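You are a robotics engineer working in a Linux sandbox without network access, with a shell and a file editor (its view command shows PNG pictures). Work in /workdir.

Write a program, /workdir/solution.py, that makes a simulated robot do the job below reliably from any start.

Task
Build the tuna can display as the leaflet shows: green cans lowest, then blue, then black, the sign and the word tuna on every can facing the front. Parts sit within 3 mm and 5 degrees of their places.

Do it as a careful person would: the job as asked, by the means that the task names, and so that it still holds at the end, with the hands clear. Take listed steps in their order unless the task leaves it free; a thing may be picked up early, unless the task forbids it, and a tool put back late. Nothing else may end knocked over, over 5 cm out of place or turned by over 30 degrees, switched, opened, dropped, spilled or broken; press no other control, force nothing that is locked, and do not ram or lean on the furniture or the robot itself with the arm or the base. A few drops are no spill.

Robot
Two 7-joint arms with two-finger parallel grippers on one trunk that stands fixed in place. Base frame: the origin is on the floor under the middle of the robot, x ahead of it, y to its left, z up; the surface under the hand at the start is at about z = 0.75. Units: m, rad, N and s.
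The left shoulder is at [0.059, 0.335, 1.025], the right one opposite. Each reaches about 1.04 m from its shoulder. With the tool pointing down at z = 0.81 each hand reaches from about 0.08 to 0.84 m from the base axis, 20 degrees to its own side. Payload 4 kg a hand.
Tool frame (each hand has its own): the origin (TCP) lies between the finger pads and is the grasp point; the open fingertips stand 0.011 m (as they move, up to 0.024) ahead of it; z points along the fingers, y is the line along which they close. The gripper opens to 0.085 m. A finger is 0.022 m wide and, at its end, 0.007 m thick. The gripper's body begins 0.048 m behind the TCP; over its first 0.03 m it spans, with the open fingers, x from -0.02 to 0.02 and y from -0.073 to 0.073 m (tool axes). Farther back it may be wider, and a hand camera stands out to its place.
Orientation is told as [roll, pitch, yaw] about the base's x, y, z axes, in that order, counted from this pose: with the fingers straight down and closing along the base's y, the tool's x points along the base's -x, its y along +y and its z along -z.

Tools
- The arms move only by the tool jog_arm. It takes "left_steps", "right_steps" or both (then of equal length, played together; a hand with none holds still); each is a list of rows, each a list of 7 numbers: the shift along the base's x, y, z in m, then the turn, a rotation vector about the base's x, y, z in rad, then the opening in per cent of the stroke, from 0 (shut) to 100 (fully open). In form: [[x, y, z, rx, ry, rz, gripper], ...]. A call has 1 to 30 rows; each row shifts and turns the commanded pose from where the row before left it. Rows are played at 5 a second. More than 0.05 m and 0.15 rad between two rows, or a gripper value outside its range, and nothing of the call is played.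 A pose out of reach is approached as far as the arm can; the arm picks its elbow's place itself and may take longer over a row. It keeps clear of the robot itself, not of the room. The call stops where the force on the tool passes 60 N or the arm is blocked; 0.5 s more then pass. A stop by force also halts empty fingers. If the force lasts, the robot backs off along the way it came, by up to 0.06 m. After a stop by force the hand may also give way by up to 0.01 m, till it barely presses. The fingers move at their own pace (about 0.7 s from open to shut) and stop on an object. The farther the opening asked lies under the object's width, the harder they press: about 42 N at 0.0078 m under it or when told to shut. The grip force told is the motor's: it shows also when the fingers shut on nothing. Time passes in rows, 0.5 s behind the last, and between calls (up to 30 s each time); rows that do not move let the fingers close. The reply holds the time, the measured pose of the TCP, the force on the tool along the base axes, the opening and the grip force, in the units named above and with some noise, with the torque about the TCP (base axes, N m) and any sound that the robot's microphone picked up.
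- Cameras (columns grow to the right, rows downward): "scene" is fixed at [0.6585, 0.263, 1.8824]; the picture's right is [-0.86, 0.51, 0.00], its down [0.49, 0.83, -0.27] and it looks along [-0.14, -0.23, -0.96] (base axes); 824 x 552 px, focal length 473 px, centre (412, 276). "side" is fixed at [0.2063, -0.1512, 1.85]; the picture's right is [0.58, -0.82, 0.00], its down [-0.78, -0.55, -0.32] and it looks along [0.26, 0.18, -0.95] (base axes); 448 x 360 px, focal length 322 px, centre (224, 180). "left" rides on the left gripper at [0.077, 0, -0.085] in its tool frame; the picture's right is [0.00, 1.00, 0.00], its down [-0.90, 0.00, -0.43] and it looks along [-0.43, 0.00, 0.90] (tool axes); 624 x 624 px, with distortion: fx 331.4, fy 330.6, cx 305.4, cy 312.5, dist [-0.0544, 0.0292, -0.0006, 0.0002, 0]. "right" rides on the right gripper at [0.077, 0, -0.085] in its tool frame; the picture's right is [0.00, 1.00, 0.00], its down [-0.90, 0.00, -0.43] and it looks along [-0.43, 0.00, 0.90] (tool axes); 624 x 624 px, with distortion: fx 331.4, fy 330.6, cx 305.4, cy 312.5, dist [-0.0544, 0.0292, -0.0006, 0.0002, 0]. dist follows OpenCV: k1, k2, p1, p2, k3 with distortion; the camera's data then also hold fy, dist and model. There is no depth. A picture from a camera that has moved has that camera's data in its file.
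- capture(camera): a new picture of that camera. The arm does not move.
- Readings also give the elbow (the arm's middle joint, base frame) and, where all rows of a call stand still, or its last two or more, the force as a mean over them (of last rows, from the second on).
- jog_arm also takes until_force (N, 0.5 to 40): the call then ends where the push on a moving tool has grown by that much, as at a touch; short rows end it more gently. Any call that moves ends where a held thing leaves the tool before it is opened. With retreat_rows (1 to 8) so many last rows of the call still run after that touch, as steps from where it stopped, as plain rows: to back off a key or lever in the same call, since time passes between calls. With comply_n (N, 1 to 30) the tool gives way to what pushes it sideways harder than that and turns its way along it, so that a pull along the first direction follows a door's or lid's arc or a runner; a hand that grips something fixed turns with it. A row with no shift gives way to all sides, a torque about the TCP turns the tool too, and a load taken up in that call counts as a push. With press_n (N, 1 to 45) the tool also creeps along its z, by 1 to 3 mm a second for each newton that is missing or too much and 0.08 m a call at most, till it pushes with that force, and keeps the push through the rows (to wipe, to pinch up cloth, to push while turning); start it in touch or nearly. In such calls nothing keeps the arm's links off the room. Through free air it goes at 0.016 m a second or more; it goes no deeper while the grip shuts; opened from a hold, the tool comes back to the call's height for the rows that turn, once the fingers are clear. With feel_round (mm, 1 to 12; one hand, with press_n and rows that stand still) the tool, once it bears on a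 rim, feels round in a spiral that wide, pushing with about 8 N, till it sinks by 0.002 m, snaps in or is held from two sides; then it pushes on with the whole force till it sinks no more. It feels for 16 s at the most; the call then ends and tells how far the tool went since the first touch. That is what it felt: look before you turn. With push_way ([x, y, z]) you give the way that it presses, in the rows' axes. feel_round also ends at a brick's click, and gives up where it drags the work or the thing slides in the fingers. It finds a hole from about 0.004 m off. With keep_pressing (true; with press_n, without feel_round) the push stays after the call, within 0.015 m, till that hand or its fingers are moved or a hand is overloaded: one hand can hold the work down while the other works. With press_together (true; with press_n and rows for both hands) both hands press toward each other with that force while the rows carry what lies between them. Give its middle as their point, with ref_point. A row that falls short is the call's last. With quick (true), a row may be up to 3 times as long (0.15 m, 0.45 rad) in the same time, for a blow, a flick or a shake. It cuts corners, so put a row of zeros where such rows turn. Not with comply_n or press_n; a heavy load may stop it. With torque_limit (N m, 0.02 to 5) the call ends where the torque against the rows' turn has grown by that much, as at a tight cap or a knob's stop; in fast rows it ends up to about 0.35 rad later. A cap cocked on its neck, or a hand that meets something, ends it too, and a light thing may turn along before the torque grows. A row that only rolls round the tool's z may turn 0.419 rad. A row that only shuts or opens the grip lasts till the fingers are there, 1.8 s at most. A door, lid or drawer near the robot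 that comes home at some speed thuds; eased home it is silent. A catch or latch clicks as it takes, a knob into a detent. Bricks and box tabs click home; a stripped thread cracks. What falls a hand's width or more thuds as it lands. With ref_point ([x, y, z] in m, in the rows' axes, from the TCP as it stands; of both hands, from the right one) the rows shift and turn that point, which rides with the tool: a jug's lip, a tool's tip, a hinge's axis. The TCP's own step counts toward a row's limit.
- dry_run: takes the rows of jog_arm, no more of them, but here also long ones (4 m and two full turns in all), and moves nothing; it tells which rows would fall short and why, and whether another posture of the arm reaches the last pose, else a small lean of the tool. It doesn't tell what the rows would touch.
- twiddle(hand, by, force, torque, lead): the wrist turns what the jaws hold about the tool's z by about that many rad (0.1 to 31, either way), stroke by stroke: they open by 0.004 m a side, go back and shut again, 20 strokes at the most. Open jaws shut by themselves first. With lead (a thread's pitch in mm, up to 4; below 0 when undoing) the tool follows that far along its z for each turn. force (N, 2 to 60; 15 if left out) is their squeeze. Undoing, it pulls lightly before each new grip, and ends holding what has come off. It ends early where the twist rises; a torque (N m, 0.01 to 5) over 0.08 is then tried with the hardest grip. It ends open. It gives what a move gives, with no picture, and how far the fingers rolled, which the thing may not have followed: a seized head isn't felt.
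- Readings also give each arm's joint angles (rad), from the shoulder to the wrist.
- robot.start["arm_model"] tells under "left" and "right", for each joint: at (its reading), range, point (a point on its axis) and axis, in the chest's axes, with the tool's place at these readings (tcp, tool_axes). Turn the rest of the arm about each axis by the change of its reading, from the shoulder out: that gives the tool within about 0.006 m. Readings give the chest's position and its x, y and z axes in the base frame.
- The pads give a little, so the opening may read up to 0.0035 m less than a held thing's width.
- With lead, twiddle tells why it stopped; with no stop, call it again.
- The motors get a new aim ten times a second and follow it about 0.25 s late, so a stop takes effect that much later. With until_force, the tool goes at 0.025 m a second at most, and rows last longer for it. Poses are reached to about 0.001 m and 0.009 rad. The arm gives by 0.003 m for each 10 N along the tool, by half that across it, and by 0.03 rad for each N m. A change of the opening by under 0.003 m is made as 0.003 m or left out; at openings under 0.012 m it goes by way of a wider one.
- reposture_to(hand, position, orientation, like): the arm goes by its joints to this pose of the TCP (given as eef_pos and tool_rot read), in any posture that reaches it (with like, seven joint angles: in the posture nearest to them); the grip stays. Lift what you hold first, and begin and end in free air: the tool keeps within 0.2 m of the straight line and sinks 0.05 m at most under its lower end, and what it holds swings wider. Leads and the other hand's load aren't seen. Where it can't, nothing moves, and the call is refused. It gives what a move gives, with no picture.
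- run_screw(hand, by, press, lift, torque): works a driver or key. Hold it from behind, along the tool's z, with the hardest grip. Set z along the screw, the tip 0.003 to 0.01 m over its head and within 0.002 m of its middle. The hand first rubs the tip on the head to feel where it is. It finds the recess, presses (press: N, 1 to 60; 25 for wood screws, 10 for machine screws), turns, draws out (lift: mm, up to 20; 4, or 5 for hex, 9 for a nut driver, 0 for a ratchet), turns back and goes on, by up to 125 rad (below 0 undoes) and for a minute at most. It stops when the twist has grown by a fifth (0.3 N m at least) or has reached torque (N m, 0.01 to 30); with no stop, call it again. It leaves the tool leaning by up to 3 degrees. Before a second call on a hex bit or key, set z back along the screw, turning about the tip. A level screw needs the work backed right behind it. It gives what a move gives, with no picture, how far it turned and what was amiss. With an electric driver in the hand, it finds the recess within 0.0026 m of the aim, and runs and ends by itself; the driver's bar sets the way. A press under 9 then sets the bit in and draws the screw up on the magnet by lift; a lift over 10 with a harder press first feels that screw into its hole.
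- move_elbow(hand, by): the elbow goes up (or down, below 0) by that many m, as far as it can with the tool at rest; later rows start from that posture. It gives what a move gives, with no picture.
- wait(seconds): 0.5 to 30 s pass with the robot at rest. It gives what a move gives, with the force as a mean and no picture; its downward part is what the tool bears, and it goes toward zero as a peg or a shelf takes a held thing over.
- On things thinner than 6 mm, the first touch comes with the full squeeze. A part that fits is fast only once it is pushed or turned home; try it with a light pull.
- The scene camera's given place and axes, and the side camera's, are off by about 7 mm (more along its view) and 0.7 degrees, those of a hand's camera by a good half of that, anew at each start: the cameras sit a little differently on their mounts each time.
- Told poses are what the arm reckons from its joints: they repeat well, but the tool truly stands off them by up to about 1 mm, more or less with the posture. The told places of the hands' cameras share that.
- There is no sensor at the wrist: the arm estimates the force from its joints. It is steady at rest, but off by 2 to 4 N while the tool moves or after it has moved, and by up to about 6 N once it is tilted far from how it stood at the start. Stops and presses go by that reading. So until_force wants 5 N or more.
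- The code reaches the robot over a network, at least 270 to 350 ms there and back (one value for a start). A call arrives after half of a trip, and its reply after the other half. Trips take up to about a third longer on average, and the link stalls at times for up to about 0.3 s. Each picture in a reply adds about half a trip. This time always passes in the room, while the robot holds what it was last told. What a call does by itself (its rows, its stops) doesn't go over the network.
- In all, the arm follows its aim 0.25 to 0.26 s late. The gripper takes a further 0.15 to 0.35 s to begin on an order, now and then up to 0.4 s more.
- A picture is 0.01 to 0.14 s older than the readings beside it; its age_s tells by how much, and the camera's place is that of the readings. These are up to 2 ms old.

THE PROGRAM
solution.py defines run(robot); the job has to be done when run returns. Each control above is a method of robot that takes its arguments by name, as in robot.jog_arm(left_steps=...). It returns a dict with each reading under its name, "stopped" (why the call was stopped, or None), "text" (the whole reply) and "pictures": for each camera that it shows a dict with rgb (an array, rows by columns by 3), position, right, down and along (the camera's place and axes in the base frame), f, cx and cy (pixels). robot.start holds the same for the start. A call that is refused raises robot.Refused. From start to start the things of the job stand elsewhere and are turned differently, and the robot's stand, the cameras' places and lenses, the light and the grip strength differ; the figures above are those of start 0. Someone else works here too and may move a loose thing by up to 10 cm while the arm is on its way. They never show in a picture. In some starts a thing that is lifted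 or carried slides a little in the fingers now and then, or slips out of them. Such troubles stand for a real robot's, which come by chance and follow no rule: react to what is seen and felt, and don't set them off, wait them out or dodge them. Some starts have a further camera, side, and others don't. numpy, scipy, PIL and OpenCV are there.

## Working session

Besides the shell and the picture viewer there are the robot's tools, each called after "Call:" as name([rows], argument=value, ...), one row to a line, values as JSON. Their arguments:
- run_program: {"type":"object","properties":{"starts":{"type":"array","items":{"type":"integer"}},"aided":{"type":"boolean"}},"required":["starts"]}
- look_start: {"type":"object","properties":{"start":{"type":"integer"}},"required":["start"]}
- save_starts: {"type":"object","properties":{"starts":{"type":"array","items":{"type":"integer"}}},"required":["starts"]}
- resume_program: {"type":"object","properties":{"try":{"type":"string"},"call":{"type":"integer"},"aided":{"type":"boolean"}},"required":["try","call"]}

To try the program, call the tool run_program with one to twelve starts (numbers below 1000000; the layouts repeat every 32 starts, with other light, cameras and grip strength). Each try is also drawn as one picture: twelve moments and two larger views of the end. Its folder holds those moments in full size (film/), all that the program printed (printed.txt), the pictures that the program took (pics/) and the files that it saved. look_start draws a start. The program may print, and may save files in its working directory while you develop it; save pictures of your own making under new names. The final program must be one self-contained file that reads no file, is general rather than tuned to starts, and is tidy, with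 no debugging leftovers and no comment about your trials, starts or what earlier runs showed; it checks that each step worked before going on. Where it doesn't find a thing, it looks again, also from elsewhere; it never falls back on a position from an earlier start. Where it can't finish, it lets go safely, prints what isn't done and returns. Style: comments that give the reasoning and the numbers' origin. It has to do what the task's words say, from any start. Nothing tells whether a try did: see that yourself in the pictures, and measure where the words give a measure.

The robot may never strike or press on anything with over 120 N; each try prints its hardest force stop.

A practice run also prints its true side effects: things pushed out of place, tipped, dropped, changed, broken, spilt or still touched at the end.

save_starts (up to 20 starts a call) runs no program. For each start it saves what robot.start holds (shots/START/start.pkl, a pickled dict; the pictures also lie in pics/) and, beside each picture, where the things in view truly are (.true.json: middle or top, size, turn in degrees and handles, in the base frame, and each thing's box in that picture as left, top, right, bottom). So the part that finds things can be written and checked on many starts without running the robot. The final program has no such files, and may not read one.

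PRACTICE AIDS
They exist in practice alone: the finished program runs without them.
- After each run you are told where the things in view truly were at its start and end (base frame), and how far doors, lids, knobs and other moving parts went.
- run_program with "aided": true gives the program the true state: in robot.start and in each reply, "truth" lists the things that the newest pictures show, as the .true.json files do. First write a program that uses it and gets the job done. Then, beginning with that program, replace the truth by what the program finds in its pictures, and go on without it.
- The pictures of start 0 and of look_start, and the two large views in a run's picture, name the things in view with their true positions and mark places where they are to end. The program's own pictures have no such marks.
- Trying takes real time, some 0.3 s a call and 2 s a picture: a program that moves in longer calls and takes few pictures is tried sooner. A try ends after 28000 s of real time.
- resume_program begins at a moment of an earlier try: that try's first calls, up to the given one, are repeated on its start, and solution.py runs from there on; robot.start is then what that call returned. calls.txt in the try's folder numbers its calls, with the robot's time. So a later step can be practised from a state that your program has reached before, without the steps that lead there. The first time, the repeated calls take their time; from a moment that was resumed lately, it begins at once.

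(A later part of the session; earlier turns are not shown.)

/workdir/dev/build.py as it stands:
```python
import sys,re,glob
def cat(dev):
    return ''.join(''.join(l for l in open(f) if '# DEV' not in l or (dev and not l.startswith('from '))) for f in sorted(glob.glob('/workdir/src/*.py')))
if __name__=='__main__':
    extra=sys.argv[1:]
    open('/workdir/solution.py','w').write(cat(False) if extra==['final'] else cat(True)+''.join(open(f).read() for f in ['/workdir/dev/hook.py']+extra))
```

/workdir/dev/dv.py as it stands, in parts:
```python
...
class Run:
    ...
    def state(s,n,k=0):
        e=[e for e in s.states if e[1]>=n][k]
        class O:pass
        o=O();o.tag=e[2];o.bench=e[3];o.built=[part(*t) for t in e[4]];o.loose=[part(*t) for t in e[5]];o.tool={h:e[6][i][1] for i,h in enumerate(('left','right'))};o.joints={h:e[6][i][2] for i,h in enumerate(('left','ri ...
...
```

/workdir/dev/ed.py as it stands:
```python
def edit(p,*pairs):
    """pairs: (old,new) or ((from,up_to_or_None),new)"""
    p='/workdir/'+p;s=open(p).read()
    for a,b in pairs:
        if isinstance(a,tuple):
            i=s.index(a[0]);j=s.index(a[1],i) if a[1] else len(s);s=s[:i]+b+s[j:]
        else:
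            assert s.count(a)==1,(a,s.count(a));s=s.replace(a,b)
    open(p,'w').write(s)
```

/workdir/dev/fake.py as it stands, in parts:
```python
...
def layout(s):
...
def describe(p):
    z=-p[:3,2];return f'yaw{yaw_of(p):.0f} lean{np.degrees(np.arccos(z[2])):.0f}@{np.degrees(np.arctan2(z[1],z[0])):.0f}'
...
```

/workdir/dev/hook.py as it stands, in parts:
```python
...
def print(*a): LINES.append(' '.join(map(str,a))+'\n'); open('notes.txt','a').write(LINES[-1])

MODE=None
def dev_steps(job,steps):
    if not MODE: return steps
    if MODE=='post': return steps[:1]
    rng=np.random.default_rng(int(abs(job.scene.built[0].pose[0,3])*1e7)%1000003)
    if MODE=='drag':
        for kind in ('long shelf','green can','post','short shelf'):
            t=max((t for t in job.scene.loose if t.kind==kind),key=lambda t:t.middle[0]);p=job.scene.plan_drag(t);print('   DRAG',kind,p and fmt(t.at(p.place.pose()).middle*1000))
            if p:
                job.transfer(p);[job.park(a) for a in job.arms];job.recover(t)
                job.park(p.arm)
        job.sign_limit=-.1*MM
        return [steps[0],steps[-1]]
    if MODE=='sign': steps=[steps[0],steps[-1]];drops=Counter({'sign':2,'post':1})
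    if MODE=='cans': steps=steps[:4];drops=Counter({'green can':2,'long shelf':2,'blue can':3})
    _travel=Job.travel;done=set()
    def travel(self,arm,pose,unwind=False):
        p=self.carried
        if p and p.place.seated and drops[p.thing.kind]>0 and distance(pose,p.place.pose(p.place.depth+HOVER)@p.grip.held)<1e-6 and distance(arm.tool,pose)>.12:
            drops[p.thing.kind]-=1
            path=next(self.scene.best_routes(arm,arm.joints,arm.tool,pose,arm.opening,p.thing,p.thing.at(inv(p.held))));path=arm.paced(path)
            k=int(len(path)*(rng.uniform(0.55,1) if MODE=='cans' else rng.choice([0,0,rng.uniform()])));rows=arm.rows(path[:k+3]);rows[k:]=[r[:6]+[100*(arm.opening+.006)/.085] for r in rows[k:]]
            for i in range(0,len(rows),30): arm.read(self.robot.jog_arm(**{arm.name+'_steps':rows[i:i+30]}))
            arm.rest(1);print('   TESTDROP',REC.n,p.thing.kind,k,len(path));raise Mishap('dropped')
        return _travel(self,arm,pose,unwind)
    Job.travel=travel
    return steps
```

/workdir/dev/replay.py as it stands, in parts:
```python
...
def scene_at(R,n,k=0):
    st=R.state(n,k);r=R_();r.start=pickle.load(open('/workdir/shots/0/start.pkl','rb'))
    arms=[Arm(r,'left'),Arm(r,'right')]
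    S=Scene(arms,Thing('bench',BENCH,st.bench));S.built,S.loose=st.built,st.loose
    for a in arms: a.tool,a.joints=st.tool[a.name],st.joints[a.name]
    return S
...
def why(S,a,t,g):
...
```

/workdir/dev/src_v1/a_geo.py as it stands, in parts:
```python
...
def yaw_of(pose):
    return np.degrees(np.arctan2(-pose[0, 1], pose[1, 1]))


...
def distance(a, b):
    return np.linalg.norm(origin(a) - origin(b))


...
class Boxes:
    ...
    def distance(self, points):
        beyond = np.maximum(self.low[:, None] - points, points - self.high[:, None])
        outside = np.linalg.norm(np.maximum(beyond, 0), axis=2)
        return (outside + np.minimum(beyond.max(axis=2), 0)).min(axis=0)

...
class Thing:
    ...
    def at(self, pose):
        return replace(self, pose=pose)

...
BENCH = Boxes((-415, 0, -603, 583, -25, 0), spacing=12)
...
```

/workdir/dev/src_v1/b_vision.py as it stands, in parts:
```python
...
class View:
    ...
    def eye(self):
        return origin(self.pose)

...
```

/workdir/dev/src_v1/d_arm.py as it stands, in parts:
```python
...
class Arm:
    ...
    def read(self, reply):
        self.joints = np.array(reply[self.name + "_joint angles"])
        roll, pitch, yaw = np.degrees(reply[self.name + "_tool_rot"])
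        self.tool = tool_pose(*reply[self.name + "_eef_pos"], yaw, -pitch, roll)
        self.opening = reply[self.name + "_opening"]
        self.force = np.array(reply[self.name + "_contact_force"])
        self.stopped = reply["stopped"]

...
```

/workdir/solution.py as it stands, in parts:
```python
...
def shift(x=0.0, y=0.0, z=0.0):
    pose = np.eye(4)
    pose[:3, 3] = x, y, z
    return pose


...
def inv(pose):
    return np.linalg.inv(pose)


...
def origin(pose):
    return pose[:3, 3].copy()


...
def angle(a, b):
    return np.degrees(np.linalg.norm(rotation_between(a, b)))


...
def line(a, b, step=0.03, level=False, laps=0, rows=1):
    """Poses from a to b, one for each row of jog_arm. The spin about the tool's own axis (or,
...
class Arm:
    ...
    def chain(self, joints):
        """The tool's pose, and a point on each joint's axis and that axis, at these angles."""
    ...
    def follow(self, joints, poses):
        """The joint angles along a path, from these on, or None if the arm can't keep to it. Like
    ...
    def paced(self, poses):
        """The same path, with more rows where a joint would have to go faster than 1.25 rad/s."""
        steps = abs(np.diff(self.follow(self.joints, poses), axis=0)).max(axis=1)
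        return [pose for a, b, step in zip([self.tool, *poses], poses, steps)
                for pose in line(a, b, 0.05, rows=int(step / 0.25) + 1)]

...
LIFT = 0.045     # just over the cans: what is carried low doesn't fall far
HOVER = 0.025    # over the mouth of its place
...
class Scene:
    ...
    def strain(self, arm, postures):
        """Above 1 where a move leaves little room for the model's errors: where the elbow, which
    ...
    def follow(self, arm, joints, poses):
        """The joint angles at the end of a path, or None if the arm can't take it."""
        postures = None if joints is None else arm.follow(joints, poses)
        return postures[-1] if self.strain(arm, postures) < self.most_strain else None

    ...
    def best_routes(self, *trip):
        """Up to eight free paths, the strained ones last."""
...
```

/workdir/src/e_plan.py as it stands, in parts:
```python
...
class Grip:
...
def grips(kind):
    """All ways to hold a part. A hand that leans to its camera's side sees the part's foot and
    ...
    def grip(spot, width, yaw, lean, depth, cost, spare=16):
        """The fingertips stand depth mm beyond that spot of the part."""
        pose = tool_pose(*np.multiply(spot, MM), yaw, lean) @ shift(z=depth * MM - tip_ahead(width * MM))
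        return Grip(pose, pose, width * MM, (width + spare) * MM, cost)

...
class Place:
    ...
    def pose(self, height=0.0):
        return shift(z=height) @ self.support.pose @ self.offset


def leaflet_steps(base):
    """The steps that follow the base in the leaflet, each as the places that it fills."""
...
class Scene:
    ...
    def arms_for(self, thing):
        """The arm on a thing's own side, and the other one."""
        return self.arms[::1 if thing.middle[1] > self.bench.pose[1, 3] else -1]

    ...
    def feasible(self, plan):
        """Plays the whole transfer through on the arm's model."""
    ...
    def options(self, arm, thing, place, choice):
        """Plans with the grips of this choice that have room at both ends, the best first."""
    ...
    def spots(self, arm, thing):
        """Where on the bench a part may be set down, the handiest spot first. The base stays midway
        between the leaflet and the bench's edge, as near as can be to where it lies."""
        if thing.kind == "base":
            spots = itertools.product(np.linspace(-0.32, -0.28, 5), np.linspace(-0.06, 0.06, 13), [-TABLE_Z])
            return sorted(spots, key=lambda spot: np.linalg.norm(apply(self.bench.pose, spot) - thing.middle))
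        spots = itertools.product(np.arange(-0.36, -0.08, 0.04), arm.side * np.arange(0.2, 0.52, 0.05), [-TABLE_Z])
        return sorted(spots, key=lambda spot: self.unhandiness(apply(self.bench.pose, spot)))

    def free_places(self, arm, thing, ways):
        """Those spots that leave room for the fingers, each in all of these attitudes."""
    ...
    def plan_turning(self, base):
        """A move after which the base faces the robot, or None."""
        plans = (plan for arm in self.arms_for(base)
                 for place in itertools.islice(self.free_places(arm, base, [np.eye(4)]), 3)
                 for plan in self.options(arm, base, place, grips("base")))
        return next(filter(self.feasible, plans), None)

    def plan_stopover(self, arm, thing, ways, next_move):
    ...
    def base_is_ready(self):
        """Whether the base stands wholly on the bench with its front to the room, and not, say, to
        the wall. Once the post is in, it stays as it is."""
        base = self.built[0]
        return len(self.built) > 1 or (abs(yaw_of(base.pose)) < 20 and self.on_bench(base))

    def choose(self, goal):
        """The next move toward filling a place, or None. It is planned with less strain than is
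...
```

Call:
run_program(starts=[26,27], aided=true)

```text
start 26: the program ran to its end; ended at 419 s after 209 calls; force stops 0; side effects: none; picture: runs/027_start26/film.png
truly, at the start (base frame, m): display base middle [0.656, 0.004, 0.772], turned 87.0 degrees; display post middle [0.798, -0.426, 0.756], turned -86.0 degrees; small sweet corn can middle [0.623, 0.204, 0.769], turned -74.0 degrees; small sweet corn can middle [0.609, 0.334, 0.769], turned -101.0 degrees; small sweet corn can middle [0.717, 0.218, 0.769], turned -128.0 degrees; small sweet corn can middle [0.739, 0.321, 0.769], turned -67.0 degrees; long shelf middle [0.742, 0.456, 0.755], turned 16.0 degrees; small spring water can middle [0.624, -0.191, 0.769], turned -113.0 degrees; small spring water can middle [0.613, -0.275, 0.769], turned -85.0 degrees; small spring water can middle [0.651, -0.396, 0.769], turned -42.0 degrees; short shelf middle [0.827, -0.287, 0.755], turned -100.0 degrees; small hot pepper can middle [0.715, -0.199, 0.769], turned -56.0 degrees; small hot pepper can middle [0.691, -0.305, 0.769], turned -107.0 degrees; display sign middle [0.928, -0.269, 0.775], turned -99.0 degrees; leaflet middle [0.87, 0.036, 0.883], turned -90.0 degrees
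truly, at the end (base frame, m): display base middle [0.656, 0.004, 0.772], turned 87.0 degrees; display post middle [0.798, -0.426, 0.756], turned -86.0 degrees; small sweet corn can middle [0.646, 0.26, 0.769], turned -55.0 degrees; small sweet corn can middle [0.609, 0.334, 0.769], turned -101.0 degrees; small sweet corn can middle [0.717, 0.218, 0.769], turned -128.0 degrees; small sweet corn can middle [0.739, 0.321, 0.769], turned -67.0 degrees; long shelf middle [0.742, 0.456, 0.755], turned 16.0 degrees; small spring water can middle [0.686, -0.49, 0.769], turned -134.0 degrees; small spring water can middle [0.613, -0.275, 0.769], turned -85.0 degrees; small spring water can middle [0.651, -0.396, 0.769], turned -42.0 degrees; short shelf middle [0.827, -0.287, 0.755], turned -100.0 degrees; small hot pepper can middle [0.727, -0.239, 0.769], turned -75.0 degrees; small hot pepper can middle [0.691, -0.305, 0.769], turned -107.0 degrees; display sign middle [0.928, -0.269, 0.775], turned -99.0 degrees
There is no post that a hand can bring.
There is no post that a hand can bring.
Not done: There is no post that a hand can bring. Still to be placed: post, green can, green can, green can, green can, long shelf, blue can, blue can, blue can, short shelf, black can, black can, sign
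 calls 209 t 418.3 cpu 112 MB 257

start 27: the program ran to its end; ended at 393 s after 190 calls; force stops 0; side effects: none; picture: runs/027_start27/film.png
truly, at the start (base frame, m): display base middle [0.567, 0.025, 0.772], turned 94.0 degrees; display post middle [0.676, -0.459, 0.756], turned -73.0 degrees; small sweet corn can middle [0.531, 0.215, 0.769], turned -66.0 degrees; small sweet corn can middle [0.51, 0.306, 0.769], turned -113.0 degrees; small sweet corn can middle [0.616, 0.22, 0.769], turned -128.0 degrees; small sweet corn can middle [0.701, 0.287, 0.769], turned -103.0 degrees; long shelf middle [0.671, 0.426, 0.755], turned -170.0 degrees; small spring water can middle [0.515, -0.186, 0.769], turned -116.0 degrees; small spring water can middle [0.524, -0.273, 0.769], turned -79.0 degrees; small spring water can middle [0.538, -0.396, 0.769], turned -42.0 degrees; short shelf middle [0.729, -0.284, 0.755], turned -94.0 degrees; small hot pepper can middle [0.617, -0.185, 0.769], turned -56.0 degrees; small hot pepper can middle [0.629, -0.286, 0.769], turned -81.0 degrees; display sign middle [0.822, -0.341, 0.775], turned -85.0 degrees; leaflet middle [0.766, 0.01, 0.883], turned -90.0 degrees
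truly, at the end (base frame, m): display base middle [0.566, 0.022, 0.772], turned -90.0 degrees; display post middle [0.6, 0.022, 0.846], turned 90.0 degrees; small sweet corn can middle [0.531, 0.215, 0.769], turned -66.0 degrees; small sweet corn can middle [0.51, 0.306, 0.769], turned -113.0 degrees; small sweet corn can middle [0.616, 0.22, 0.769], turned -128.0 degrees; small sweet corn can middle [0.701, 0.287, 0.769], turned -103.0 degrees; long shelf middle [0.671, 0.426, 0.755], turned -170.0 degrees; small spring water can middle [0.515, -0.186, 0.769], turned -116.0 degrees; small spring water can middle [0.524, -0.273, 0.769], turned -79.0 degrees; small spring water can middle [0.538, -0.396, 0.769], turned -42.0 degrees; short shelf middle [0.729, -0.284, 0.755], turned -94.0 degrees; small hot pepper can middle [0.617, -0.185, 0.769], turned -56.0 degrees; small hot pepper can middle [0.629, -0.286, 0.769], turned -81.0 degrees; display sign middle [0.822, -0.341, 0.775], turned -85.0 degrees
The display is built.
 calls 190 t 392.9 cpu 75 MB 257
```

```bash
cd /workdir && cut -c1-200 runs/027_start27/notes.txt | head -30; echo; cut -c1-200 runs/027_start26/notes.txt | head -14; cd dev; cat replay.py; python3 - <<'E'
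from fake import *
R_=Run('027_start26');n=[e[1] for e in R_.states if e[2]=='PLAN'][0];st=R_.state(n)
S=layout(0);S.bench=Thing('bench',BENCH,st.bench);S.leaflet=st.leaflet;S.built=st.built;S.loose=st.loose
for a in S.arms: a.tool=st.tool[a.name];a.joints=st.joints[a.name]
b=S.built[0];print(st.bench[:3,3],b.middle,yaw_of(b.pose),S.base_is_ready())
for a in S.arms:
    P=list(S.free_places(a,b,[np.eye(4)]));print(a.name,len(P))
    if P:
        O=S.options(a,b,P[0],grips('base'));print(len(O),[S.feasible(p) for p in O])
E
```

```text
6/6 t9 bench bench@[655.6 -5.8 737.5] -0.0d
30/30 t41 calibrated 6 0.07
56/56 t78 calibrated 6 0.07
56/56 t78 base base err[-0.8 0.0 -0.0] 0.7d
56/56 t78 height 0.86 [0.0 0.0 -0.2][0.0 0.0 0.0]
74/74 t122 survey green can err[-1.3 -0.6 0.0] -0.0d green can err[-0.9 -0.9 0.1] -1.0d green can err[-1.1 -1.0 0.1] -0.0d green can err[-0.9 -0.6 0.1] -0.0d long shelf err[-0.7 -0.7 0.4] -0.0d
74/74 t122 height 0.81 [0.0 0.0 -0.0][0.0 0.0 0.0]
92/92 t160 survey blue can err[0.1 -0.1 0.1] 0.0d post err[0.6 0.1 0.2] 0.1d blue can err[0.0 0.5 0.1] 0.0d black can err[0.1 0.2 0.0] 0.0d blue can err[1.3 0.3 0.1] -1.0d sign err[0.7 0.8 0.2] 0.0d b
92/92 t160 bench bench@[658.0 0.9 737.5] -0.0d
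94/92 t178 PLAN base left bench 90.00 0.00 25.50
105/105 t200 pick 0.80 base err[-0.9 -0.4 0.4] 0.4d
106/105 t204 gripped 25.90 [-2.8 0.8 5.9]
108/108 t205 centred 0.84 base err[-0.6 -0.5 0.3] 0.6d [-0.6 -0.6 -0.4][-0.2 0.3 0.2]
114/114 t219 held 0.87 base err[-1.2 -0.7 -0.1] -0.1d [-0.5 -1.1 0.3][-0.1 -0.4 -0.1]
135/135 t265 support 0.87 base err[-0.8 -0.6 0.1] -0.1d [-0.2 0.4 0.3][-0.1 -0.2 -0.1]
137/135 t272 PLAN post right base -0.00 65.00 30.00
147/147 t291 pick 0.95 post err[-0.3 0.2 0.7] 0.1d
148/147 t294 gripped 30.00 [-0.9 0.9 0.6]
150/150 t295 centred 0.95 post err[0.6 -0.3 0.5] 0.1d [0.5 0.0 0.0][0.1 -0.1 0.0]
156/156 t307 held 0.97 post err[-0.8 0.7 -0.3] -0.2d [-0.3 0.0 -0.6][-0.2 -0.1 -0.0]
156/156 t307 support 0.95 base err[-0.7 0.1 0.1] 0.3d [0.1 1.0 0.2][-0.0 -0.2 0.5]
156/156 t307 miss [-0.1 -0.7 20.5][0.1 0.0 -0.5]
159/159 t312 held 0.94 post err[0.1 0.7 1.8] 0.4d [0.4 -0.2 1.0][-0.2 -0.2 0.1]
159/159 t312 support 0.88 base err[-0.1 0.2 -0.2] 0.2d [0.6 -0.0 -0.1][-0.1 -0.2 -0.2]
159/159 t312 miss [0.1 0.2 1.8][0.2 -0.1 0.2]
162/159 t319 down False [0.8 0.2 6.3] [-0.5 -0.2 2.4]
164/164 t321 held 0.96 post err[-0.9 0.2 0.6] 0.2d [-0.0 -0.3 0.0][-0.2 -0.0 0.0]
164/164 t321 seat [-0.9 -0.2 0.6][-0.0 -0.2 0.0]
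167 dry {'right hand would fall short': "row 1, 2, 3, 4, 5, 6, 7, 8, 9, 10, 11, 12, 13, 14, 15, 16, 17, 18, 19, 20 (row 1: the arm would meet the robot's body; short by 0.028 m and 0.0 rad; another po
168 dry {'right hand would fall short': "row 1, 2, 3, 4, 5, 6, 7, 8, 9, 10, 11, 12, 13, 14, 15, 16, 17, 18, 19, 20 (row 1: the arm would meet the robot's body; short by 0.028 m and 0.0 rad; another po

6/6 t10 bench bench@[756.2 1.8 737.5] -0.0d
30/30 t42 calibrated 6 0.14
56/56 t80 calibrated 6 0.07
56/56 t80 base base err[-0.4 -0.8 -0.2] 0.3d
56/56 t80 height 0.85 [0.0 0.0 0.7][0.0 0.0 0.0]
74/74 t124 survey green can err[1.2 0.1 0.1] -1.0d green can err[0.7 -0.7 0.1] -1.0d green can err[1.1 -0.2 0.2] -2.0d long shelf err[-0.4 -0.1 0.9] 0.4d green can err[1.7 -1.2 0.1] -1.0d
74/74 t124 height 0.83 [0.0 0.0 -0.2][0.0 0.0 0.0]
92/92 t167 survey blue can err[0.2 -0.3 -0.0] -1.0d black can err[-0.1 0.1 0.0] 0.0d sign err[-0.4 -0.2 0.1] -0.1d post err[-0.5 0.2 0.0] -0.4d blue can err[0.5 -0.7 0.0] -1.0d blue can err[-0.3 0.2 0
92/92 t167 bench bench@[758.7 0.3 737.5] -0.0d
94/92 t188 PLAN blue can right bench -0.00 18.00 53.00
104/104 t226 pick 0.72 blue can err[-0.0 0.2 0.1] 1.0d
105/104 t230 gripped 52.80 [-0.9 -1.3 1.0]
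110/110 t238 held 9 blue can err[0.7 -0.7 0.3] 1.0d [0.2 -0.0 0.2][-0.1 -0.1 0.0]
116/110 t250 PLAN green can left bench -0.00 18.00 53.00
from fake import *
def scene_at(R,n,k=0):
    st=R.state(n,k);r=R_();r.start=pickle.load(open('/workdir/shots/0/start.pkl','rb'))
    arms=[Arm(r,'left'),Arm(r,'right')]
    S=Scene(arms,Thing('bench',BENCH,st.bench));S.built,S.loose=st.built,st.loose
    for a in arms: a.tool,a.joints=st.tool[a.name],st.joints[a.name]
    return S
class R_: pass
def why(S,a,t,g):
    tool=t.pose@g.before;out=[]
    for T,op in [(tool,g.opening),(tool@shift(z=-APPROACH),g.opening),(S.lift(t.pose)@tool,g.width)]:
        if not a.reaches(T): out.append('reach')
        for o in S.obstacles(a,t)+[S.bench]:
            c=hand_clearance(T,op,[o])
            if c<0: out.append(f'{o.kind}{c*1000:.1f}')
    return out
[0.97 0.01 0.75] [0.66 0.   0.77] 177.28173311350167 False
left 30
0 []
right 30
0 []
```

```bash
cd /workdir/dev && tail -n +31 ../runs/027_start27/notes.txt | cut -c1-110; python3 - <<'E'
from ed import edit
edit('src/e_plan.py',
('''        plans = (plan for arm in self.arms_for(base)
                 for place in itertools.islice(self.free_places(arm, base, [np.eye(4)]), 3)
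                 for plan in self.options(arm, base, place, grips("base")))
        return next(filter(self.feasible, plans), None)
''','''        arms = self.arms_for(base)
        plans = (plan for place in self.free_places(arms[0], base, [np.eye(4)])
                 for arm in arms for plan in self.options(arm, base, place, grips("base")))
        return next(filter(self.feasible, itertools.islice(plans, 60)), None)
'''),
("np.linspace(-0.32, -0.28, 5)","np.linspace(-0.34, -0.28, 7)"))
E
OMP_NUM_THREADS=1 python3 - <<'E'
from replay import *
R1=Run('027_start26');S=scene_at(R1,94);b=S.built[0];g=grips('base')[1]
for P in list(S.free_places(S.arms[0],b,[np.eye(4)]))[:3]: print([why(S,a,b.at(P.pose()),g)[:3] for a in S.arms])
t0=time.time();p=S.choose(leaflet_steps(b)[0][0]);print(time.time()-t0,p.arm.name,p.thing.kind,describe(b.pose@p.grip.before),b.middle*1000,b.at(p.place.pose()).middle*1000)
E
```

```text
169 dry {'right hand would fall short': "row 1, 2, 3, 4, 5, 6, 7, 8, 9, 10, 11, 12, 13, 14, 15, 16, 17, 18, 19
169/164 t326 no route right True [360.0 -330.0 1080.0][31.3 177.3 0.0]
170 dry {'right hand would fall short': "row 1, 2, 3, 4, 5, 6, 7, 8, 9, 10, 11, 12 (row 1: the arm would meet 
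173/164 t342 joints differ [-0.16 0.11 -0.71 1.67 -3.06 -1.39 -0.55] [-0.63 0.29 -1.40 1.66 -2.85 -1.44 -0.79]
188/188 t386 support 0.87 base err[-0.6 -0.6 0.0] -0.1d [-0.5 -1.0 0.2][-0.1 -0.2 -0.3]
188/188 t386 review 0.95 post err[-0.6 -0.8 0.5] -0.3d [0.0 -0.2 0.3][0.0 0.3 -0.1] 3
The display is built.
[['reach', 'reach'], ['reach', 'reach']]
[['reach'], ['reach', 'reach', 'reach']]
[['reach'], ['reach']]
8.226470232009888 left base yaw-93 lean0@-80 [655.58   3.24 771.83] [646.22  20.26 772.  ]
```

```bash
cd /workdir && python3 - <<'E'
s=open('dev/hook.py').read()
if "MODE=='base'" not in s:
    s=s.replace("    if MODE=='cans': steps","    if MODE=='base': steps=steps[:1];drops=Counter({'base':1})\n    if MODE=='cans': steps")
    s=s.replace("if p and p.place.seated and drops","if p and (p.place.seated or MODE=='base') and drops").replace("and distance(arm.tool,pose)>.12:","and (distance(arm.tool,pose)>.12 or MODE=='base'):")
    s=s.replace("(rng.uniform(0.55,1) if MODE=='cans' else","(rng.uniform(0.15,.85) if MODE=='base' else rng.uniform(0.55,1) if MODE=='cans' else")
    open('dev/hook.py','w').write(s)
open('dev/m_base.py','w').write("MODE='base'\n")
E
python3 dev/build.py dev/m_base.py && python3 -c "import solution; print(solution.MODE)"
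```

```text
base
```

Call:
run_program(starts=[26,27,58,59], aided=true)

```text
start 26: the program ran to its end; ended at 513 s after 241 calls; force stops 0; side effects: none; picture: runs/028_start26/film.png
truly, at the start (base frame, m): display base middle [0.656, 0.004, 0.772], turned 87.0 degrees; display post middle [0.798, -0.426, 0.756], turned -86.0 degrees; small sweet corn can middle [0.623, 0.204, 0.769], turned -74.0 degrees; small sweet corn can middle [0.609, 0.334, 0.769], turned -101.0 degrees; small sweet corn can middle [0.717, 0.218, 0.769], turned -128.0 degrees; small sweet corn can middle [0.739, 0.321, 0.769], turned -67.0 degrees; long shelf middle [0.742, 0.456, 0.755], turned 16.0 degrees; small spring water can middle [0.624, -0.191, 0.769], turned -113.0 degrees; small spring water can middle [0.613, -0.275, 0.769], turned -85.0 degrees; small spring water can middle [0.651, -0.396, 0.769], turned -42.0 degrees; short shelf middle [0.827, -0.287, 0.755], turned -100.0 degrees; small hot pepper can middle [0.715, -0.199, 0.769], turned -56.0 degrees; small hot pepper can middle [0.691, -0.305, 0.769], turned -107.0 degrees; display sign middle [0.928, -0.269, 0.775], turned -99.0 degrees; leaflet middle [0.87, 0.036, 0.883], turned -90.0 degrees
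truly, at the end (base frame, m): display base middle [0.637, 0.0, 0.772], turned -90.0 degrees; display post middle [0.672, 0.0, 0.846], turned 90.0 degrees; small sweet corn can middle [0.623, 0.204, 0.769], turned -74.0 degrees; small sweet corn can middle [0.609, 0.334, 0.769], turned -101.0 degrees; small sweet corn can middle [0.717, 0.218, 0.769], turned -128.0 degrees; small sweet corn can middle [0.739, 0.321, 0.769], turned -67.0 degrees; long shelf middle [0.742, 0.456, 0.755], turned 16.0 degrees; small spring water can middle [0.624, -0.191, 0.769], turned -113.0 degrees; small spring water can middle [0.613, -0.275, 0.769], turned -85.0 degrees; small spring water can middle [0.651, -0.396, 0.769], turned -42.0 degrees; short shelf middle [0.827, -0.287, 0.755], turned -100.0 degrees; small hot pepper can middle [0.715, -0.199, 0.769], turned -56.0 degrees; small hot pepper can middle [0.691, -0.305, 0.769], turned -107.0 degrees; display sign middle [0.928, -0.269, 0.775], turned -99.0 degrees
   TESTDROP 111 base 8 30
dropped
The display is built.
 calls 241 t 512.8 cpu 111 MB 257

start 27: the program ran to its end; ended at 515 s after 248 calls; force stops 0; side effects: none; picture: runs/028_start27/film.png
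truly, at the start (base frame, m): display base middle [0.567, 0.025, 0.772], turned 94.0 degrees; display post middle [0.676, -0.459, 0.756], turned -73.0 degrees; small sweet corn can middle [0.531, 0.215, 0.769], turned -66.0 degrees; small sweet corn can middle [0.51, 0.306, 0.769], turned -113.0 degrees; small sweet corn can middle [0.616, 0.22, 0.769], turned -128.0 degrees; small sweet corn can middle [0.701, 0.287, 0.769], turned -103.0 degrees; long shelf middle [0.671, 0.426, 0.755], turned -170.0 degrees; small spring water can middle [0.515, -0.186, 0.769], turned -116.0 degrees; small spring water can middle [0.524, -0.273, 0.769], turned -79.0 degrees; small spring water can middle [0.538, -0.396, 0.769], turned -42.0 degrees; short shelf middle [0.729, -0.284, 0.755], turned -94.0 degrees; small hot pepper can middle [0.617, -0.185, 0.769], turned -56.0 degrees; small hot pepper can middle [0.629, -0.286, 0.769], turned -81.0 degrees; display sign middle [0.822, -0.341, 0.775], turned -85.0 degrees; leaflet middle [0.766, 0.01, 0.883], turned -90.0 degrees
truly, at the end (base frame, m): display base middle [0.555, 0.001, 0.772], turned -90.0 degrees; display post middle [0.589, 0.001, 0.846], turned 90.0 degrees; small sweet corn can middle [0.531, 0.215, 0.769], turned -66.0 degrees; small sweet corn can middle [0.51, 0.306, 0.769], turned -113.0 degrees; small sweet corn can middle [0.616, 0.22, 0.769], turned -128.0 degrees; small sweet corn can middle [0.701, 0.287, 0.769], turned -103.0 degrees; long shelf middle [0.671, 0.426, 0.755], turned -170.0 degrees; small spring water can middle [0.515, -0.186, 0.769], turned -116.0 degrees; small spring water can middle [0.524, -0.273, 0.769], turned -79.0 degrees; small spring water can middle [0.538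, -0.396, 0.769], turned -42.0 degrees; short shelf middle [0.729, -0.284, 0.755], turned -94.0 degrees; small hot pepper can middle [0.617, -0.185, 0.769], turned -56.0 degrees; small hot pepper can middle [0.629, -0.286, 0.769], turned -81.0 degrees; display sign middle [0.822, -0.341, 0.775], turned -85.0 degrees
   TESTDROP 111 base 6 33
dropped
The display is built.
 calls 248 t 514.6 cpu 101 MB 258

start 58: the program ran to its end; ended at 506 s after 245 calls; force stops 0; side effects: none; picture: runs/028_start58/film.png
truly, at the start (base frame, m): display base middle [0.656, 0.004, 0.772], turned 87.0 degrees; display post middle [0.798, -0.426, 0.756], turned -86.0 degrees; small sweet corn can middle [0.623, 0.204, 0.769], turned -74.0 degrees; small sweet corn can middle [0.609, 0.334, 0.769], turned -101.0 degrees; small sweet corn can middle [0.717, 0.218, 0.769], turned -128.0 degrees; small sweet corn can middle [0.739, 0.321, 0.769], turned -67.0 degrees; long shelf middle [0.742, 0.456, 0.755], turned 16.0 degrees; small spring water can middle [0.624, -0.191, 0.769], turned -113.0 degrees; small spring water can middle [0.613, -0.275, 0.769], turned -85.0 degrees; small spring water can middle [0.651, -0.396, 0.769], turned -42.0 degrees; short shelf middle [0.827, -0.287, 0.755], turned -100.0 degrees; small hot pepper can middle [0.715, -0.199, 0.769], turned -56.0 degrees; small hot pepper can middle [0.691, -0.305, 0.769], turned -107.0 degrees; display sign middle [0.928, -0.269, 0.775], turned -99.0 degrees; leaflet middle [0.87, 0.036, 0.883], turned -90.0 degrees
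truly, at the end (base frame, m): display base middle [0.626, -0.02, 0.772], turned -90.0 degrees; display post middle [0.66, -0.02, 0.846], turned 90.0 degrees; small sweet corn can middle [0.623, 0.204, 0.769], turned -74.0 degrees; small sweet corn can middle [0.609, 0.334, 0.769], turned -101.0 degrees; small sweet corn can middle [0.717, 0.218, 0.769], turned -128.0 degrees; small sweet corn can middle [0.739, 0.321, 0.769], turned -67.0 degrees; long shelf middle [0.742, 0.456, 0.755], turned 16.0 degrees; small spring water can middle [0.624, -0.191, 0.769], turned -113.0 degrees; small spring water can middle [0.613, -0.275, 0.769], turned -85.0 degrees; small spring water can middle [0.651, -0.396, 0.769], turned -42.0 degrees; short shelf middle [0.827, -0.287, 0.755], turned -100.0 degrees; small hot pepper can middle [0.715, -0.199, 0.769], turned -56.0 degrees; small hot pepper can middle [0.691, -0.305, 0.769], turned -107.0 degrees; display sign middle [0.928, -0.269, 0.775], turned -99.0 degrees
   TESTDROP 112 base 31 54
dropped
The display is built.
 calls 245 t 505.4 cpu 106 MB 259

start 59: the program ran to its end; ended at 682 s after 345 calls; force stops 0; side effects: none; picture: runs/028_start59/film.png
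truly, at the start (base frame, m): display base middle [0.567, 0.025, 0.772], turned 94.0 degrees; display post middle [0.676, -0.459, 0.756], turned -73.0 degrees; small sweet corn can middle [0.531, 0.215, 0.769], turned -66.0 degrees; small sweet corn can middle [0.51, 0.306, 0.769], turned -113.0 degrees; small sweet corn can middle [0.616, 0.22, 0.769], turned -128.0 degrees; small sweet corn can middle [0.701, 0.287, 0.769], turned -103.0 degrees; long shelf middle [0.671, 0.426, 0.755], turned -170.0 degrees; small spring water can middle [0.515, -0.186, 0.769], turned -116.0 degrees; small spring water can middle [0.524, -0.273, 0.769], turned -79.0 degrees; small spring water can middle [0.538, -0.396, 0.769], turned -42.0 degrees; short shelf middle [0.729, -0.284, 0.755], turned -94.0 degrees; small hot pepper can middle [0.617, -0.185, 0.769], turned -56.0 degrees; small hot pepper can middle [0.629, -0.286, 0.769], turned -81.0 degrees; display sign middle [0.822, -0.341, 0.775], turned -85.0 degrees; leaflet middle [0.766, 0.01, 0.883], turned -90.0 degrees
truly, at the end (base frame, m): display base middle [0.527, 0.009, 0.772], turned -90.0 degrees; display post middle [0.561, 0.01, 0.846], turned 90.0 degrees; small sweet corn can middle [0.531, 0.215, 0.769], turned -66.0 degrees; small sweet corn can middle [0.51, 0.306, 0.769], turned -113.0 degrees; small sweet corn can middle [0.616, 0.22, 0.769], turned -128.0 degrees; small sweet corn can middle [0.701, 0.287, 0.769], turned -103.0 degrees; long shelf middle [0.671, 0.426, 0.755], turned -170.0 degrees; small spring water can middle [0.515, -0.186, 0.769], turned -116.0 degrees; small spring water can middle [0.524, -0.273, 0.769], turned -79.0 degrees; small spring water can middle [0.538,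 -0.396, 0.769], turned -42.0 degrees; short shelf middle [0.729, -0.284, 0.755], turned -94.0 degrees; small hot pepper can middle [0.617, -0.185, 0.769], turned -56.0 degrees; small hot pepper can middle [0.629, -0.286, 0.769], turned -81.0 degrees; display sign middle [0.822, -0.341, 0.775], turned -85.0 degrees
pper arm on something outside); the commanded pose is now stopped in row 1  [7.1, 12.2, 6.4] 0.445
   EXTRA 207 {'the right upper arm leant on something, up to 60 N': ''}
   EXTRA 208 {'the right upper arm leant on something, up to 50 N': ''}
There is no free way for the post.
The display is built.
 calls 345 t 682.2 cpu 131 MB 257
```

```bash
cd /workdir; tail -n +10 runs/028_start59/notes.txt | cut -c1-230 | head -48; grep -l "leant" runs/0[12]*/notes.txt runs/02[456]*/printed.txt; grep -c "robot's body" runs/02[1378]*/notes.txt | grep -v ":0"
```

```text
94/92 t185 PLAN base left bench 90.00 0.00 25.50
105/105 t206 pick 0.73 base err[-0.6 -0.7 -0.1] 0.2d
106/105 t211 gripped 25.90 [0.7 -1.4 1.5]
108/108 t212 centred 0.76 base err[-0.8 -0.6 0.0] 0.2d [-0.1 0.4 0.1][0.3 0.3 0.0]
   TESTDROP 111 base 19 32
dropped
132/132 t265 base again 0.12 base err[54.4 17.2 -0.2] 139.4d
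132/132 t265 base base err[-0.7 -1.1 -0.2] 0.1d
150/148 t296 PLAN base right bench -90.00 0.00 25.50
160/160 t312 pick 0.85 base err[-0.6 0.0 -0.1] 0.2d
161/160 t316 gripped 25.90 [2.6 0.7 1.6]
163/163 t318 centred 0.86 base err[-0.6 -0.0 0.1] 0.2d [-1.2 0.0 0.8][0.3 0.1 0.1]
168/168 t325 held 0.81 base err[-0.5 0.4 0.5] 0.0d [0.2 -0.3 -0.1][0.0 -0.5 -0.2]
188/188 t368 support 0.85 base err[-1.0 0.6 -0.4] 0.0d [0.4 -0.2 -0.3][-0.0 -0.2 0.0]
190/188 t374 PLAN post right base -0.00 65.00 30.00
200/200 t393 pick 0.95 post err[-0.7 0.7 0.3] -0.2d
201/200 t396 gripped 30.10 [1.7 0.8 2.3]
203/203 t397 centred 0.96 post err[-0.0 0.6 0.1] -0.2d [0.6 -0.1 0.7][-0.0 -0.0 -0.1]
   STOP 206 stopped in row 1 (right hand): the arm was blocked (upper arm on something outside); the commanded pose is now stopped in row 1  [5.0, 5.2, 3.4] 0.452
   EXTRA 206 {'the right upper arm leant on something, up to 64 N': ''}
The right arm was stopped in row 1 (right hand): the arm was blocked (upper arm on something outside); the commanded pose is now the measured one.
   STOP 207 stopped in row 1 (right hand): the arm was blocked (upper arm on something outside); the commanded pose is now stopped in row 1  [7.1, 12.2, 6.4] 0.445
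   EXTRA 207 {'the right upper arm leant on something, up to 60 N': ''}
   EXTRA 208 {'the right upper arm leant on something, up to 50 N': ''}
217/203 t432 no route right False [615.3 -558.3 910.0][-81.3 127.6 23.3]
217/203 t432 no route right False [560.3 -493.3 910.0][-28.3 145.7 8.1]
239/237 t460 survey blue can err[-0.6 0.7 0.2] 1.0d sign err[-0.7 0.4 0.1] -0.2d blue can err[-0.7 1.2 0.3] 1.0d black can err[-0.2 1.1 0.2] 0.0d blue can err[-0.1 1.2 0.2] -0.0d short shelf err[-0.6 0.8 0.4] 0.1d black can err[-0
239/237 t460 PLAN post right base -0.00 56.00 30.00
249/249 t485 pick 0.81 post err[-0.4 0.4 0.2] -0.2d
250/249 t488 gripped 30.10 [-0.2 -2.0 2.1]
252/252 t489 centred 0.85 post err[-0.0 0.5 -0.8] -0.2d [0.9 0.0 0.2][0.1 -0.1 0.0]
There is no free way for the post.
263/252 t512 no route right False [605.6 -489.6 910.0][-81.3 127.6 23.3]
278/276 t536 joints differ [0.77 0.71 1.19 1.37 -0.67 1.40 -3.02] [0.84 0.89 1.52 1.37 -0.91 1.57 -2.85]
288/288 t545 no route right True [360.0 -330.0 1080.0][31.3 177.3 0.0]
288/288 t545 no route right False [360.0 -180.0 1080.0][31.1 177.3 0.0]
291/288 t571 survey blue can err[-0.7 0.7 0.3] 1.0d sign err[-0.7 0.4 0.1] -0.3d blue can err[-0.8 1.0 0.4] 1.0d black can err[-0.4 1.0 0.2] 0.0d blue can err[-0.3 1.1 0.1] -0.0d short shelf err[-0.5 0.7 0.2] 0.0d black can err[-0
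291/288 t571 PLAN post right base -0.00 40.00 30.00
301/301 t597 pick 0.86 post err[-0.8 0.8 0.2] -0.1d
302/301 t600 gripped 30.10 [-0.2 0.0 1.8]
304/304 t601 centred 0.94 post err[-0.4 0.7 0.3] 0.1d [-0.3 0.1 0.1][-0.4 0.0 -0.0]
310/310 t614 held 0.99 post err[-1.3 0.2 0.7] -0.0d [-0.7 0.2 -0.4][0.1 0.2 0.0]
310/310 t614 support 0.88 base err[-1.5 0.9 0.3] 0.1d [-0.5 0.4 0.3][0.0 -0.1 0.0]
310/310 t614 miss [0.0 -0.8 21.3][0.1 0.1 -0.1]
313/313 t618 held 0.98 post err[-1.5 0.1 0.0] 0.0d [-0.8 0.1 -0.8][0.1 0.0 0.1]
313/313 t618 support 0.88 base err[-1.5 0.8 0.2] 0.1d [-0.0 -0.1 0.2][0.1 -0.1 0.0]
313/313 t618 miss [-0.2 -0.7 -0.2][0.1 -0.1 -0.0]
316/316 t623 held 0.98 post err[-0.6 0.5 1.5] 0.0d [-0.0 -0.2 0.6][0.1 -0.1 0.0]
runs/013_start39/notes.txt
runs/015_start2/notes.txt
runs/015_start36/notes.txt
runs/015_start37/notes.txt
runs/015_start9/notes.txt
runs/028_start59/notes.txt
runs/023_start69/notes.txt:8
runs/027_start27/notes.txt:4
runs/028_start27/notes.txt:4
```

View /workdir/runs/028_start59/film.png

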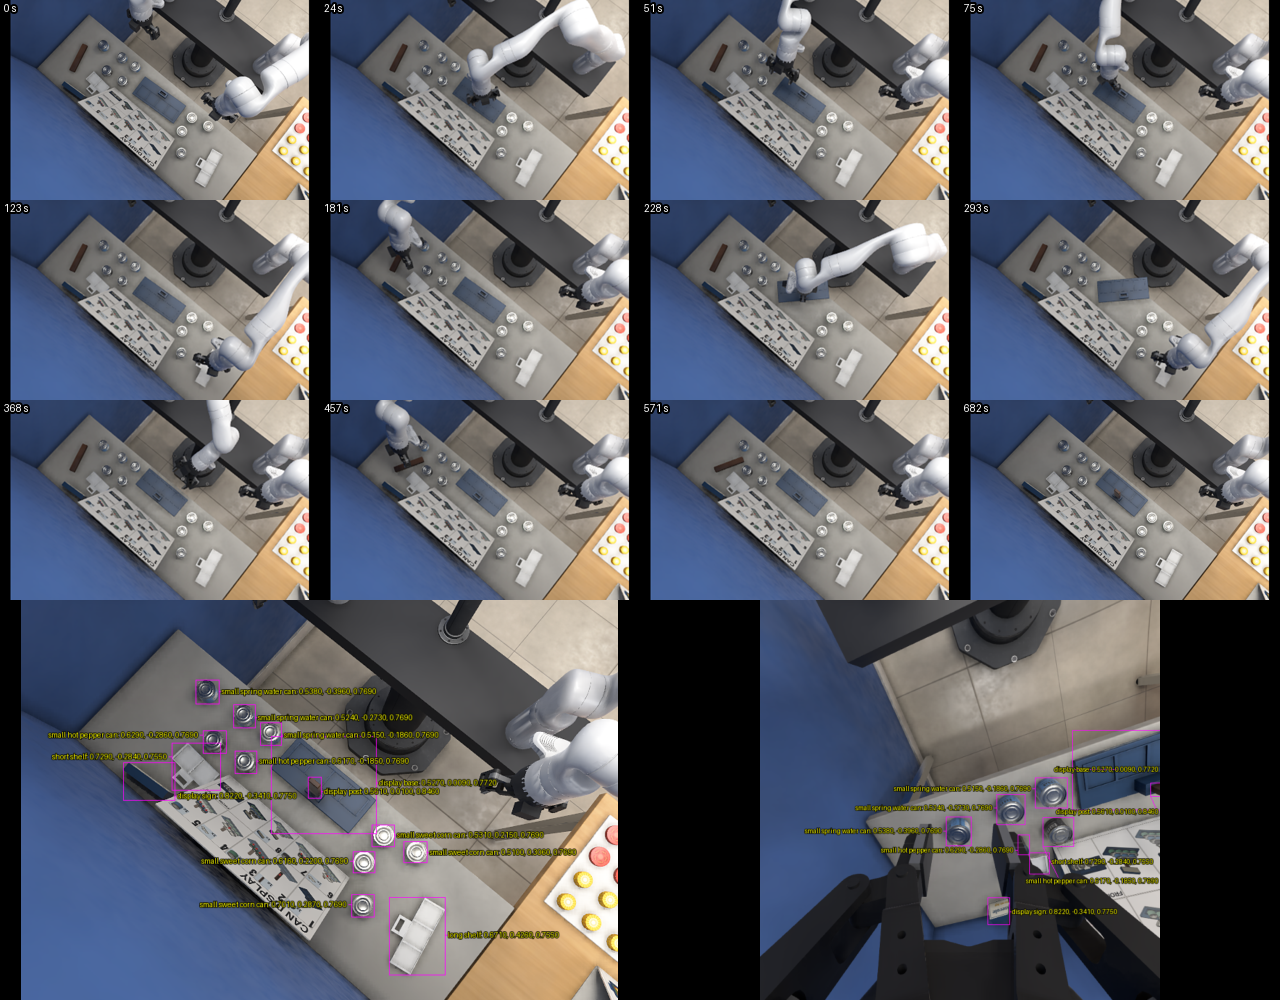

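```bash
cd /workdir/dev && sed -n 203,210p ../runs/028_start59/calls.txt; OMP_NUM_THREADS=1 python3 - <<'E'
from replay import *
for name in ('028_start59','028_start27','027_start27','023_start69'):
    R1=Run(name);n=[e[1] for e in R1.states if e[2]=='centred' and e[7][0][0]=='post'][0]
    S=scene_at(R1,n);st=R1.state(n);a=S.arms[1];t=[t for t in S.loose if t.kind=='post'][0]
    g=min(grips('post'),key=lambda g:distance(t.pose@g.before,a.tool)+angle(t.pose@g.before,a.tool)/1000)
    held=inv(st.found[0].pose)@a.tool;goal=leaflet_steps(S.built[0])[0][0]
    lifted=shift(z=LIFT)@a.tool;j=a.follow(a.joints,line(a.tool,lifted))[-1];over=goal.pose(goal.depth+HOVER)@held
    p=next(S.best_routes(a,j,lifted,over,.03,t,t.at(inv(held))));Q=a.follow(j,p)
    print(name,n,'wall y %.3f'%(S.bench.pose[1,3]-.603),'strain %.2f'%S.strain(a,Q),len(p))
    for i in ([*range(0,len(p),4),len(p)] if '59' in name else [0,len(p)]):
        T,P,_=a.chain(Q[i]);print(i,Q[i],'elbow',P[3],'wrist',P[5],'tcp',origin(T))
    if '59' in name:
        a.tool,a.joints,a.asked_opening=lifted,j,0;rows=np.round(a.rows(a.paced(p)),5).tolist();print('after',R1.state(217).joints['right'])
open('/workdir/solution.py','w').write(f'''
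rows={rows}
def run(robot):
    r=robot.start;print(r['right_joint angles'],r['right_elbow'])
    print({{k:v for k,v in robot.dry_run(right_steps=rows[:30]).items() if k not in('truth','text')}})
    r=robot.jog_arm(right_steps=rows[:30]);print(r['t'],r['stopped'],r['right_joint angles'],r['right_elbow'],r['right_eef_pos'],[k for k in r if 'leant' in k])
    raise RuntimeError('only a test')
''')
E
```

```text
203 397.2 s capture
204 399.0 s jog_arm
205 399.4 s dry_run
206 403.6 s jog_arm
207 405.5 s jog_arm
208 407.9 s jog_arm
209 408.8 s dry_run
210 413.2 s jog_arm
028_start59 203 wall y -0.593 strain 0.82 32
0 [-0.19  0.76  0.24  1.62 -0.85  0.56  1.31] elbow [ 0.35 -0.39  1.33] wrist [ 0.54 -0.5   1.1 ] tcp [ 0.67 -0.46  0.82]
4 [-0.12  0.64  0.36  1.54 -0.72  0.76  1.14] elbow [ 0.31 -0.37  1.36] wrist [ 0.54 -0.5   1.19] tcp [ 0.67 -0.46  0.91]
8 [-0.1   0.52  0.15  1.8  -0.76  0.42  1.59] elbow [ 0.27 -0.36  1.39] wrist [ 0.49 -0.42  1.18] tcp [ 0.65 -0.39  0.91]
12 [-0.15  0.46 -0.16  2.   -0.76  0.06  1.96] elbow [ 0.24 -0.36  1.4 ] wrist [ 0.44 -0.34  1.16] tcp [ 0.63 -0.32  0.91]
16 [ 0.    0.46 -0.24  2.15 -0.65 -0.27  2.13] elbow [ 0.24 -0.33  1.4 ] wrist [ 0.4  -0.26  1.14] tcp [ 0.61 -0.24  0.91]
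20 [ 0.37  0.49 -0.11  2.23 -0.72 -0.52  2.41] elbow [ 0.24 -0.26  1.4 ] wrist [ 0.35 -0.19  1.11] tcp [ 0.59 -0.17  0.91]
24 [ 0.73  0.57  0.01  2.22 -0.9  -0.71  2.78] elbow [ 0.23 -0.18  1.38] wrist [ 0.31 -0.11  1.09] tcp [ 0.57 -0.1   0.91]
28 [ 1.48  0.8   0.77  2.14 -0.92 -0.46  2.84] elbow [ 0.1  -0.03  1.31] wrist [ 0.27 -0.03  1.06] tcp [ 0.55 -0.03  0.91]
32 [ 1.72  1.01  1.05  2.07 -0.9  -0.25  2.85] elbow [0.02 0.03 1.24] wrist [0.26 0.01 1.04] tcp [0.54 0.01 0.91]
after [-0.28 -0.02 -0.27  1.76  0.    1.39  2.8 ]
028_start27 205 wall y -0.592 strain 0.60 32
0 [-0.27  0.76  0.11  1.62 -0.71  0.51  1.22] elbow [ 0.34 -0.41  1.33] wrist [ 0.54 -0.5   1.1 ] tcp [ 0.67 -0.46  0.82]
32 [ 1.6   0.98  0.99  2.04 -0.83 -0.3   2.85] elbow [0.06 0.02 1.25] wrist [ 0.29 -0.    1.04] tcp [0.57 0.   0.91]
027_start27 150 wall y -0.592 strain 0.62 32
0 [-0.33  0.76  0.01  1.61 -0.59  0.49  1.13] elbow [ 0.33 -0.43  1.33] wrist [ 0.54 -0.5   1.1 ] tcp [ 0.67 -0.46  0.82]
32 [ 1.66  1.08  1.11  1.96 -0.73 -0.16  2.69] elbow [0.04 0.04 1.22] wrist [0.3  0.02 1.04] tcp [0.58 0.02 0.91]
023_start69 107 wall y -0.591 strain 0.43 34
0 [-0.19  0.73  0.12  1.68 -0.7   0.41  1.04] elbow [ 0.34 -0.39  1.34] wrist [ 0.53 -0.46  1.1 ] tcp [ 0.67 -0.43  0.82]
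34 [ 1.47  0.86  0.78  2.11 -0.64 -0.51  2.85] elbow [ 0.1  -0.01  1.3 ] wrist [ 0.29 -0.02  1.04] tcp [0.56 0.02 0.91]
```

Call:
resume_program(try="028_start59", call=204)

```text
start 59: the program crashed; ended at 404 s after 2 calls; force stops 0; side effects: display post is still touched; picture: runs/029_start59/film.png
truly, at the start (base frame, m): display base middle [0.567, 0.025, 0.772], turned 94.0 degrees; display post middle [0.676, -0.459, 0.756], turned -73.0 degrees; small sweet corn can middle [0.531, 0.215, 0.769], turned -66.0 degrees; small sweet corn can middle [0.51, 0.306, 0.769], turned -113.0 degrees; small sweet corn can middle [0.616, 0.22, 0.769], turned -128.0 degrees; small sweet corn can middle [0.701, 0.287, 0.769], turned -103.0 degrees; long shelf middle [0.671, 0.426, 0.755], turned -170.0 degrees; small spring water can middle [0.515, -0.186, 0.769], turned -116.0 degrees; small spring water can middle [0.524, -0.273, 0.769], turned -79.0 degrees; small spring water can middle [0.538, -0.396, 0.769], turned -42.0 degrees; short shelf middle [0.729, -0.284, 0.755], turned -94.0 degrees; small hot pepper can middle [0.617, -0.185, 0.769], turned -56.0 degrees; small hot pepper can middle [0.629, -0.286, 0.769], turned -81.0 degrees; display sign middle [0.822, -0.341, 0.775], turned -85.0 degrees; leaflet middle [0.766, 0.01, 0.883], turned -90.0 degrees
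truly, at the end (base frame, m): display base middle [0.527, 0.009, 0.772], turned -90.0 degrees; display post middle [0.674, -0.456, 0.802], turned -72.0 degrees; small sweet corn can middle [0.531, 0.215, 0.769], turned -66.0 degrees; small sweet corn can middle [0.51, 0.306, 0.769], turned -113.0 degrees; small sweet corn can middle [0.616, 0.22, 0.769], turned -128.0 degrees; small sweet corn can middle [0.701, 0.287, 0.769], turned -103.0 degrees; long shelf middle [0.671, 0.426, 0.755], turned -170.0 degrees; small spring water can middle [0.515, -0.186, 0.769], turned -116.0 degrees; small spring water can middle [0.524, -0.273, 0.769], turned -79.0 degrees; small spring water can middle [0.538, -0.396, 0.769], turned -42.0 degrees; short shelf middle [0.729, -0.284, 0.755], turned -94.0 degrees; small hot pepper can middle [0.617, -0.185, 0.769], turned -56.0 degrees; small hot pepper can middle [0.629, -0.286, 0.769], turned -81.0 degrees; display sign middle [0.822, -0.341, 0.775], turned -85.0 degrees
[-0.195, 0.764, 0.23, 1.618, -0.838, 0.562, 1.307] [0.3462, -0.3919, 1.3268]
{'stopped': None, 'every row is in reach': '', 'pictures': {}}
403.5 stopped in row 1 (right hand): the arm was blocked (upper arm on something outside); the commanded pose is now the measured one [-0.667, 0.845, -0.607, 1.595, 0.466, 0.454, 0.26] [0.301, -0.5281, 1.3072] [0.6701, -0.4469, 0.8319] ['the right upper arm leant on something, up to 71 N']
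Traceback (most recent call last):
  File "solution.py", line 7, in run
    raise RuntimeError('only a test')
RuntimeError: only a test
```

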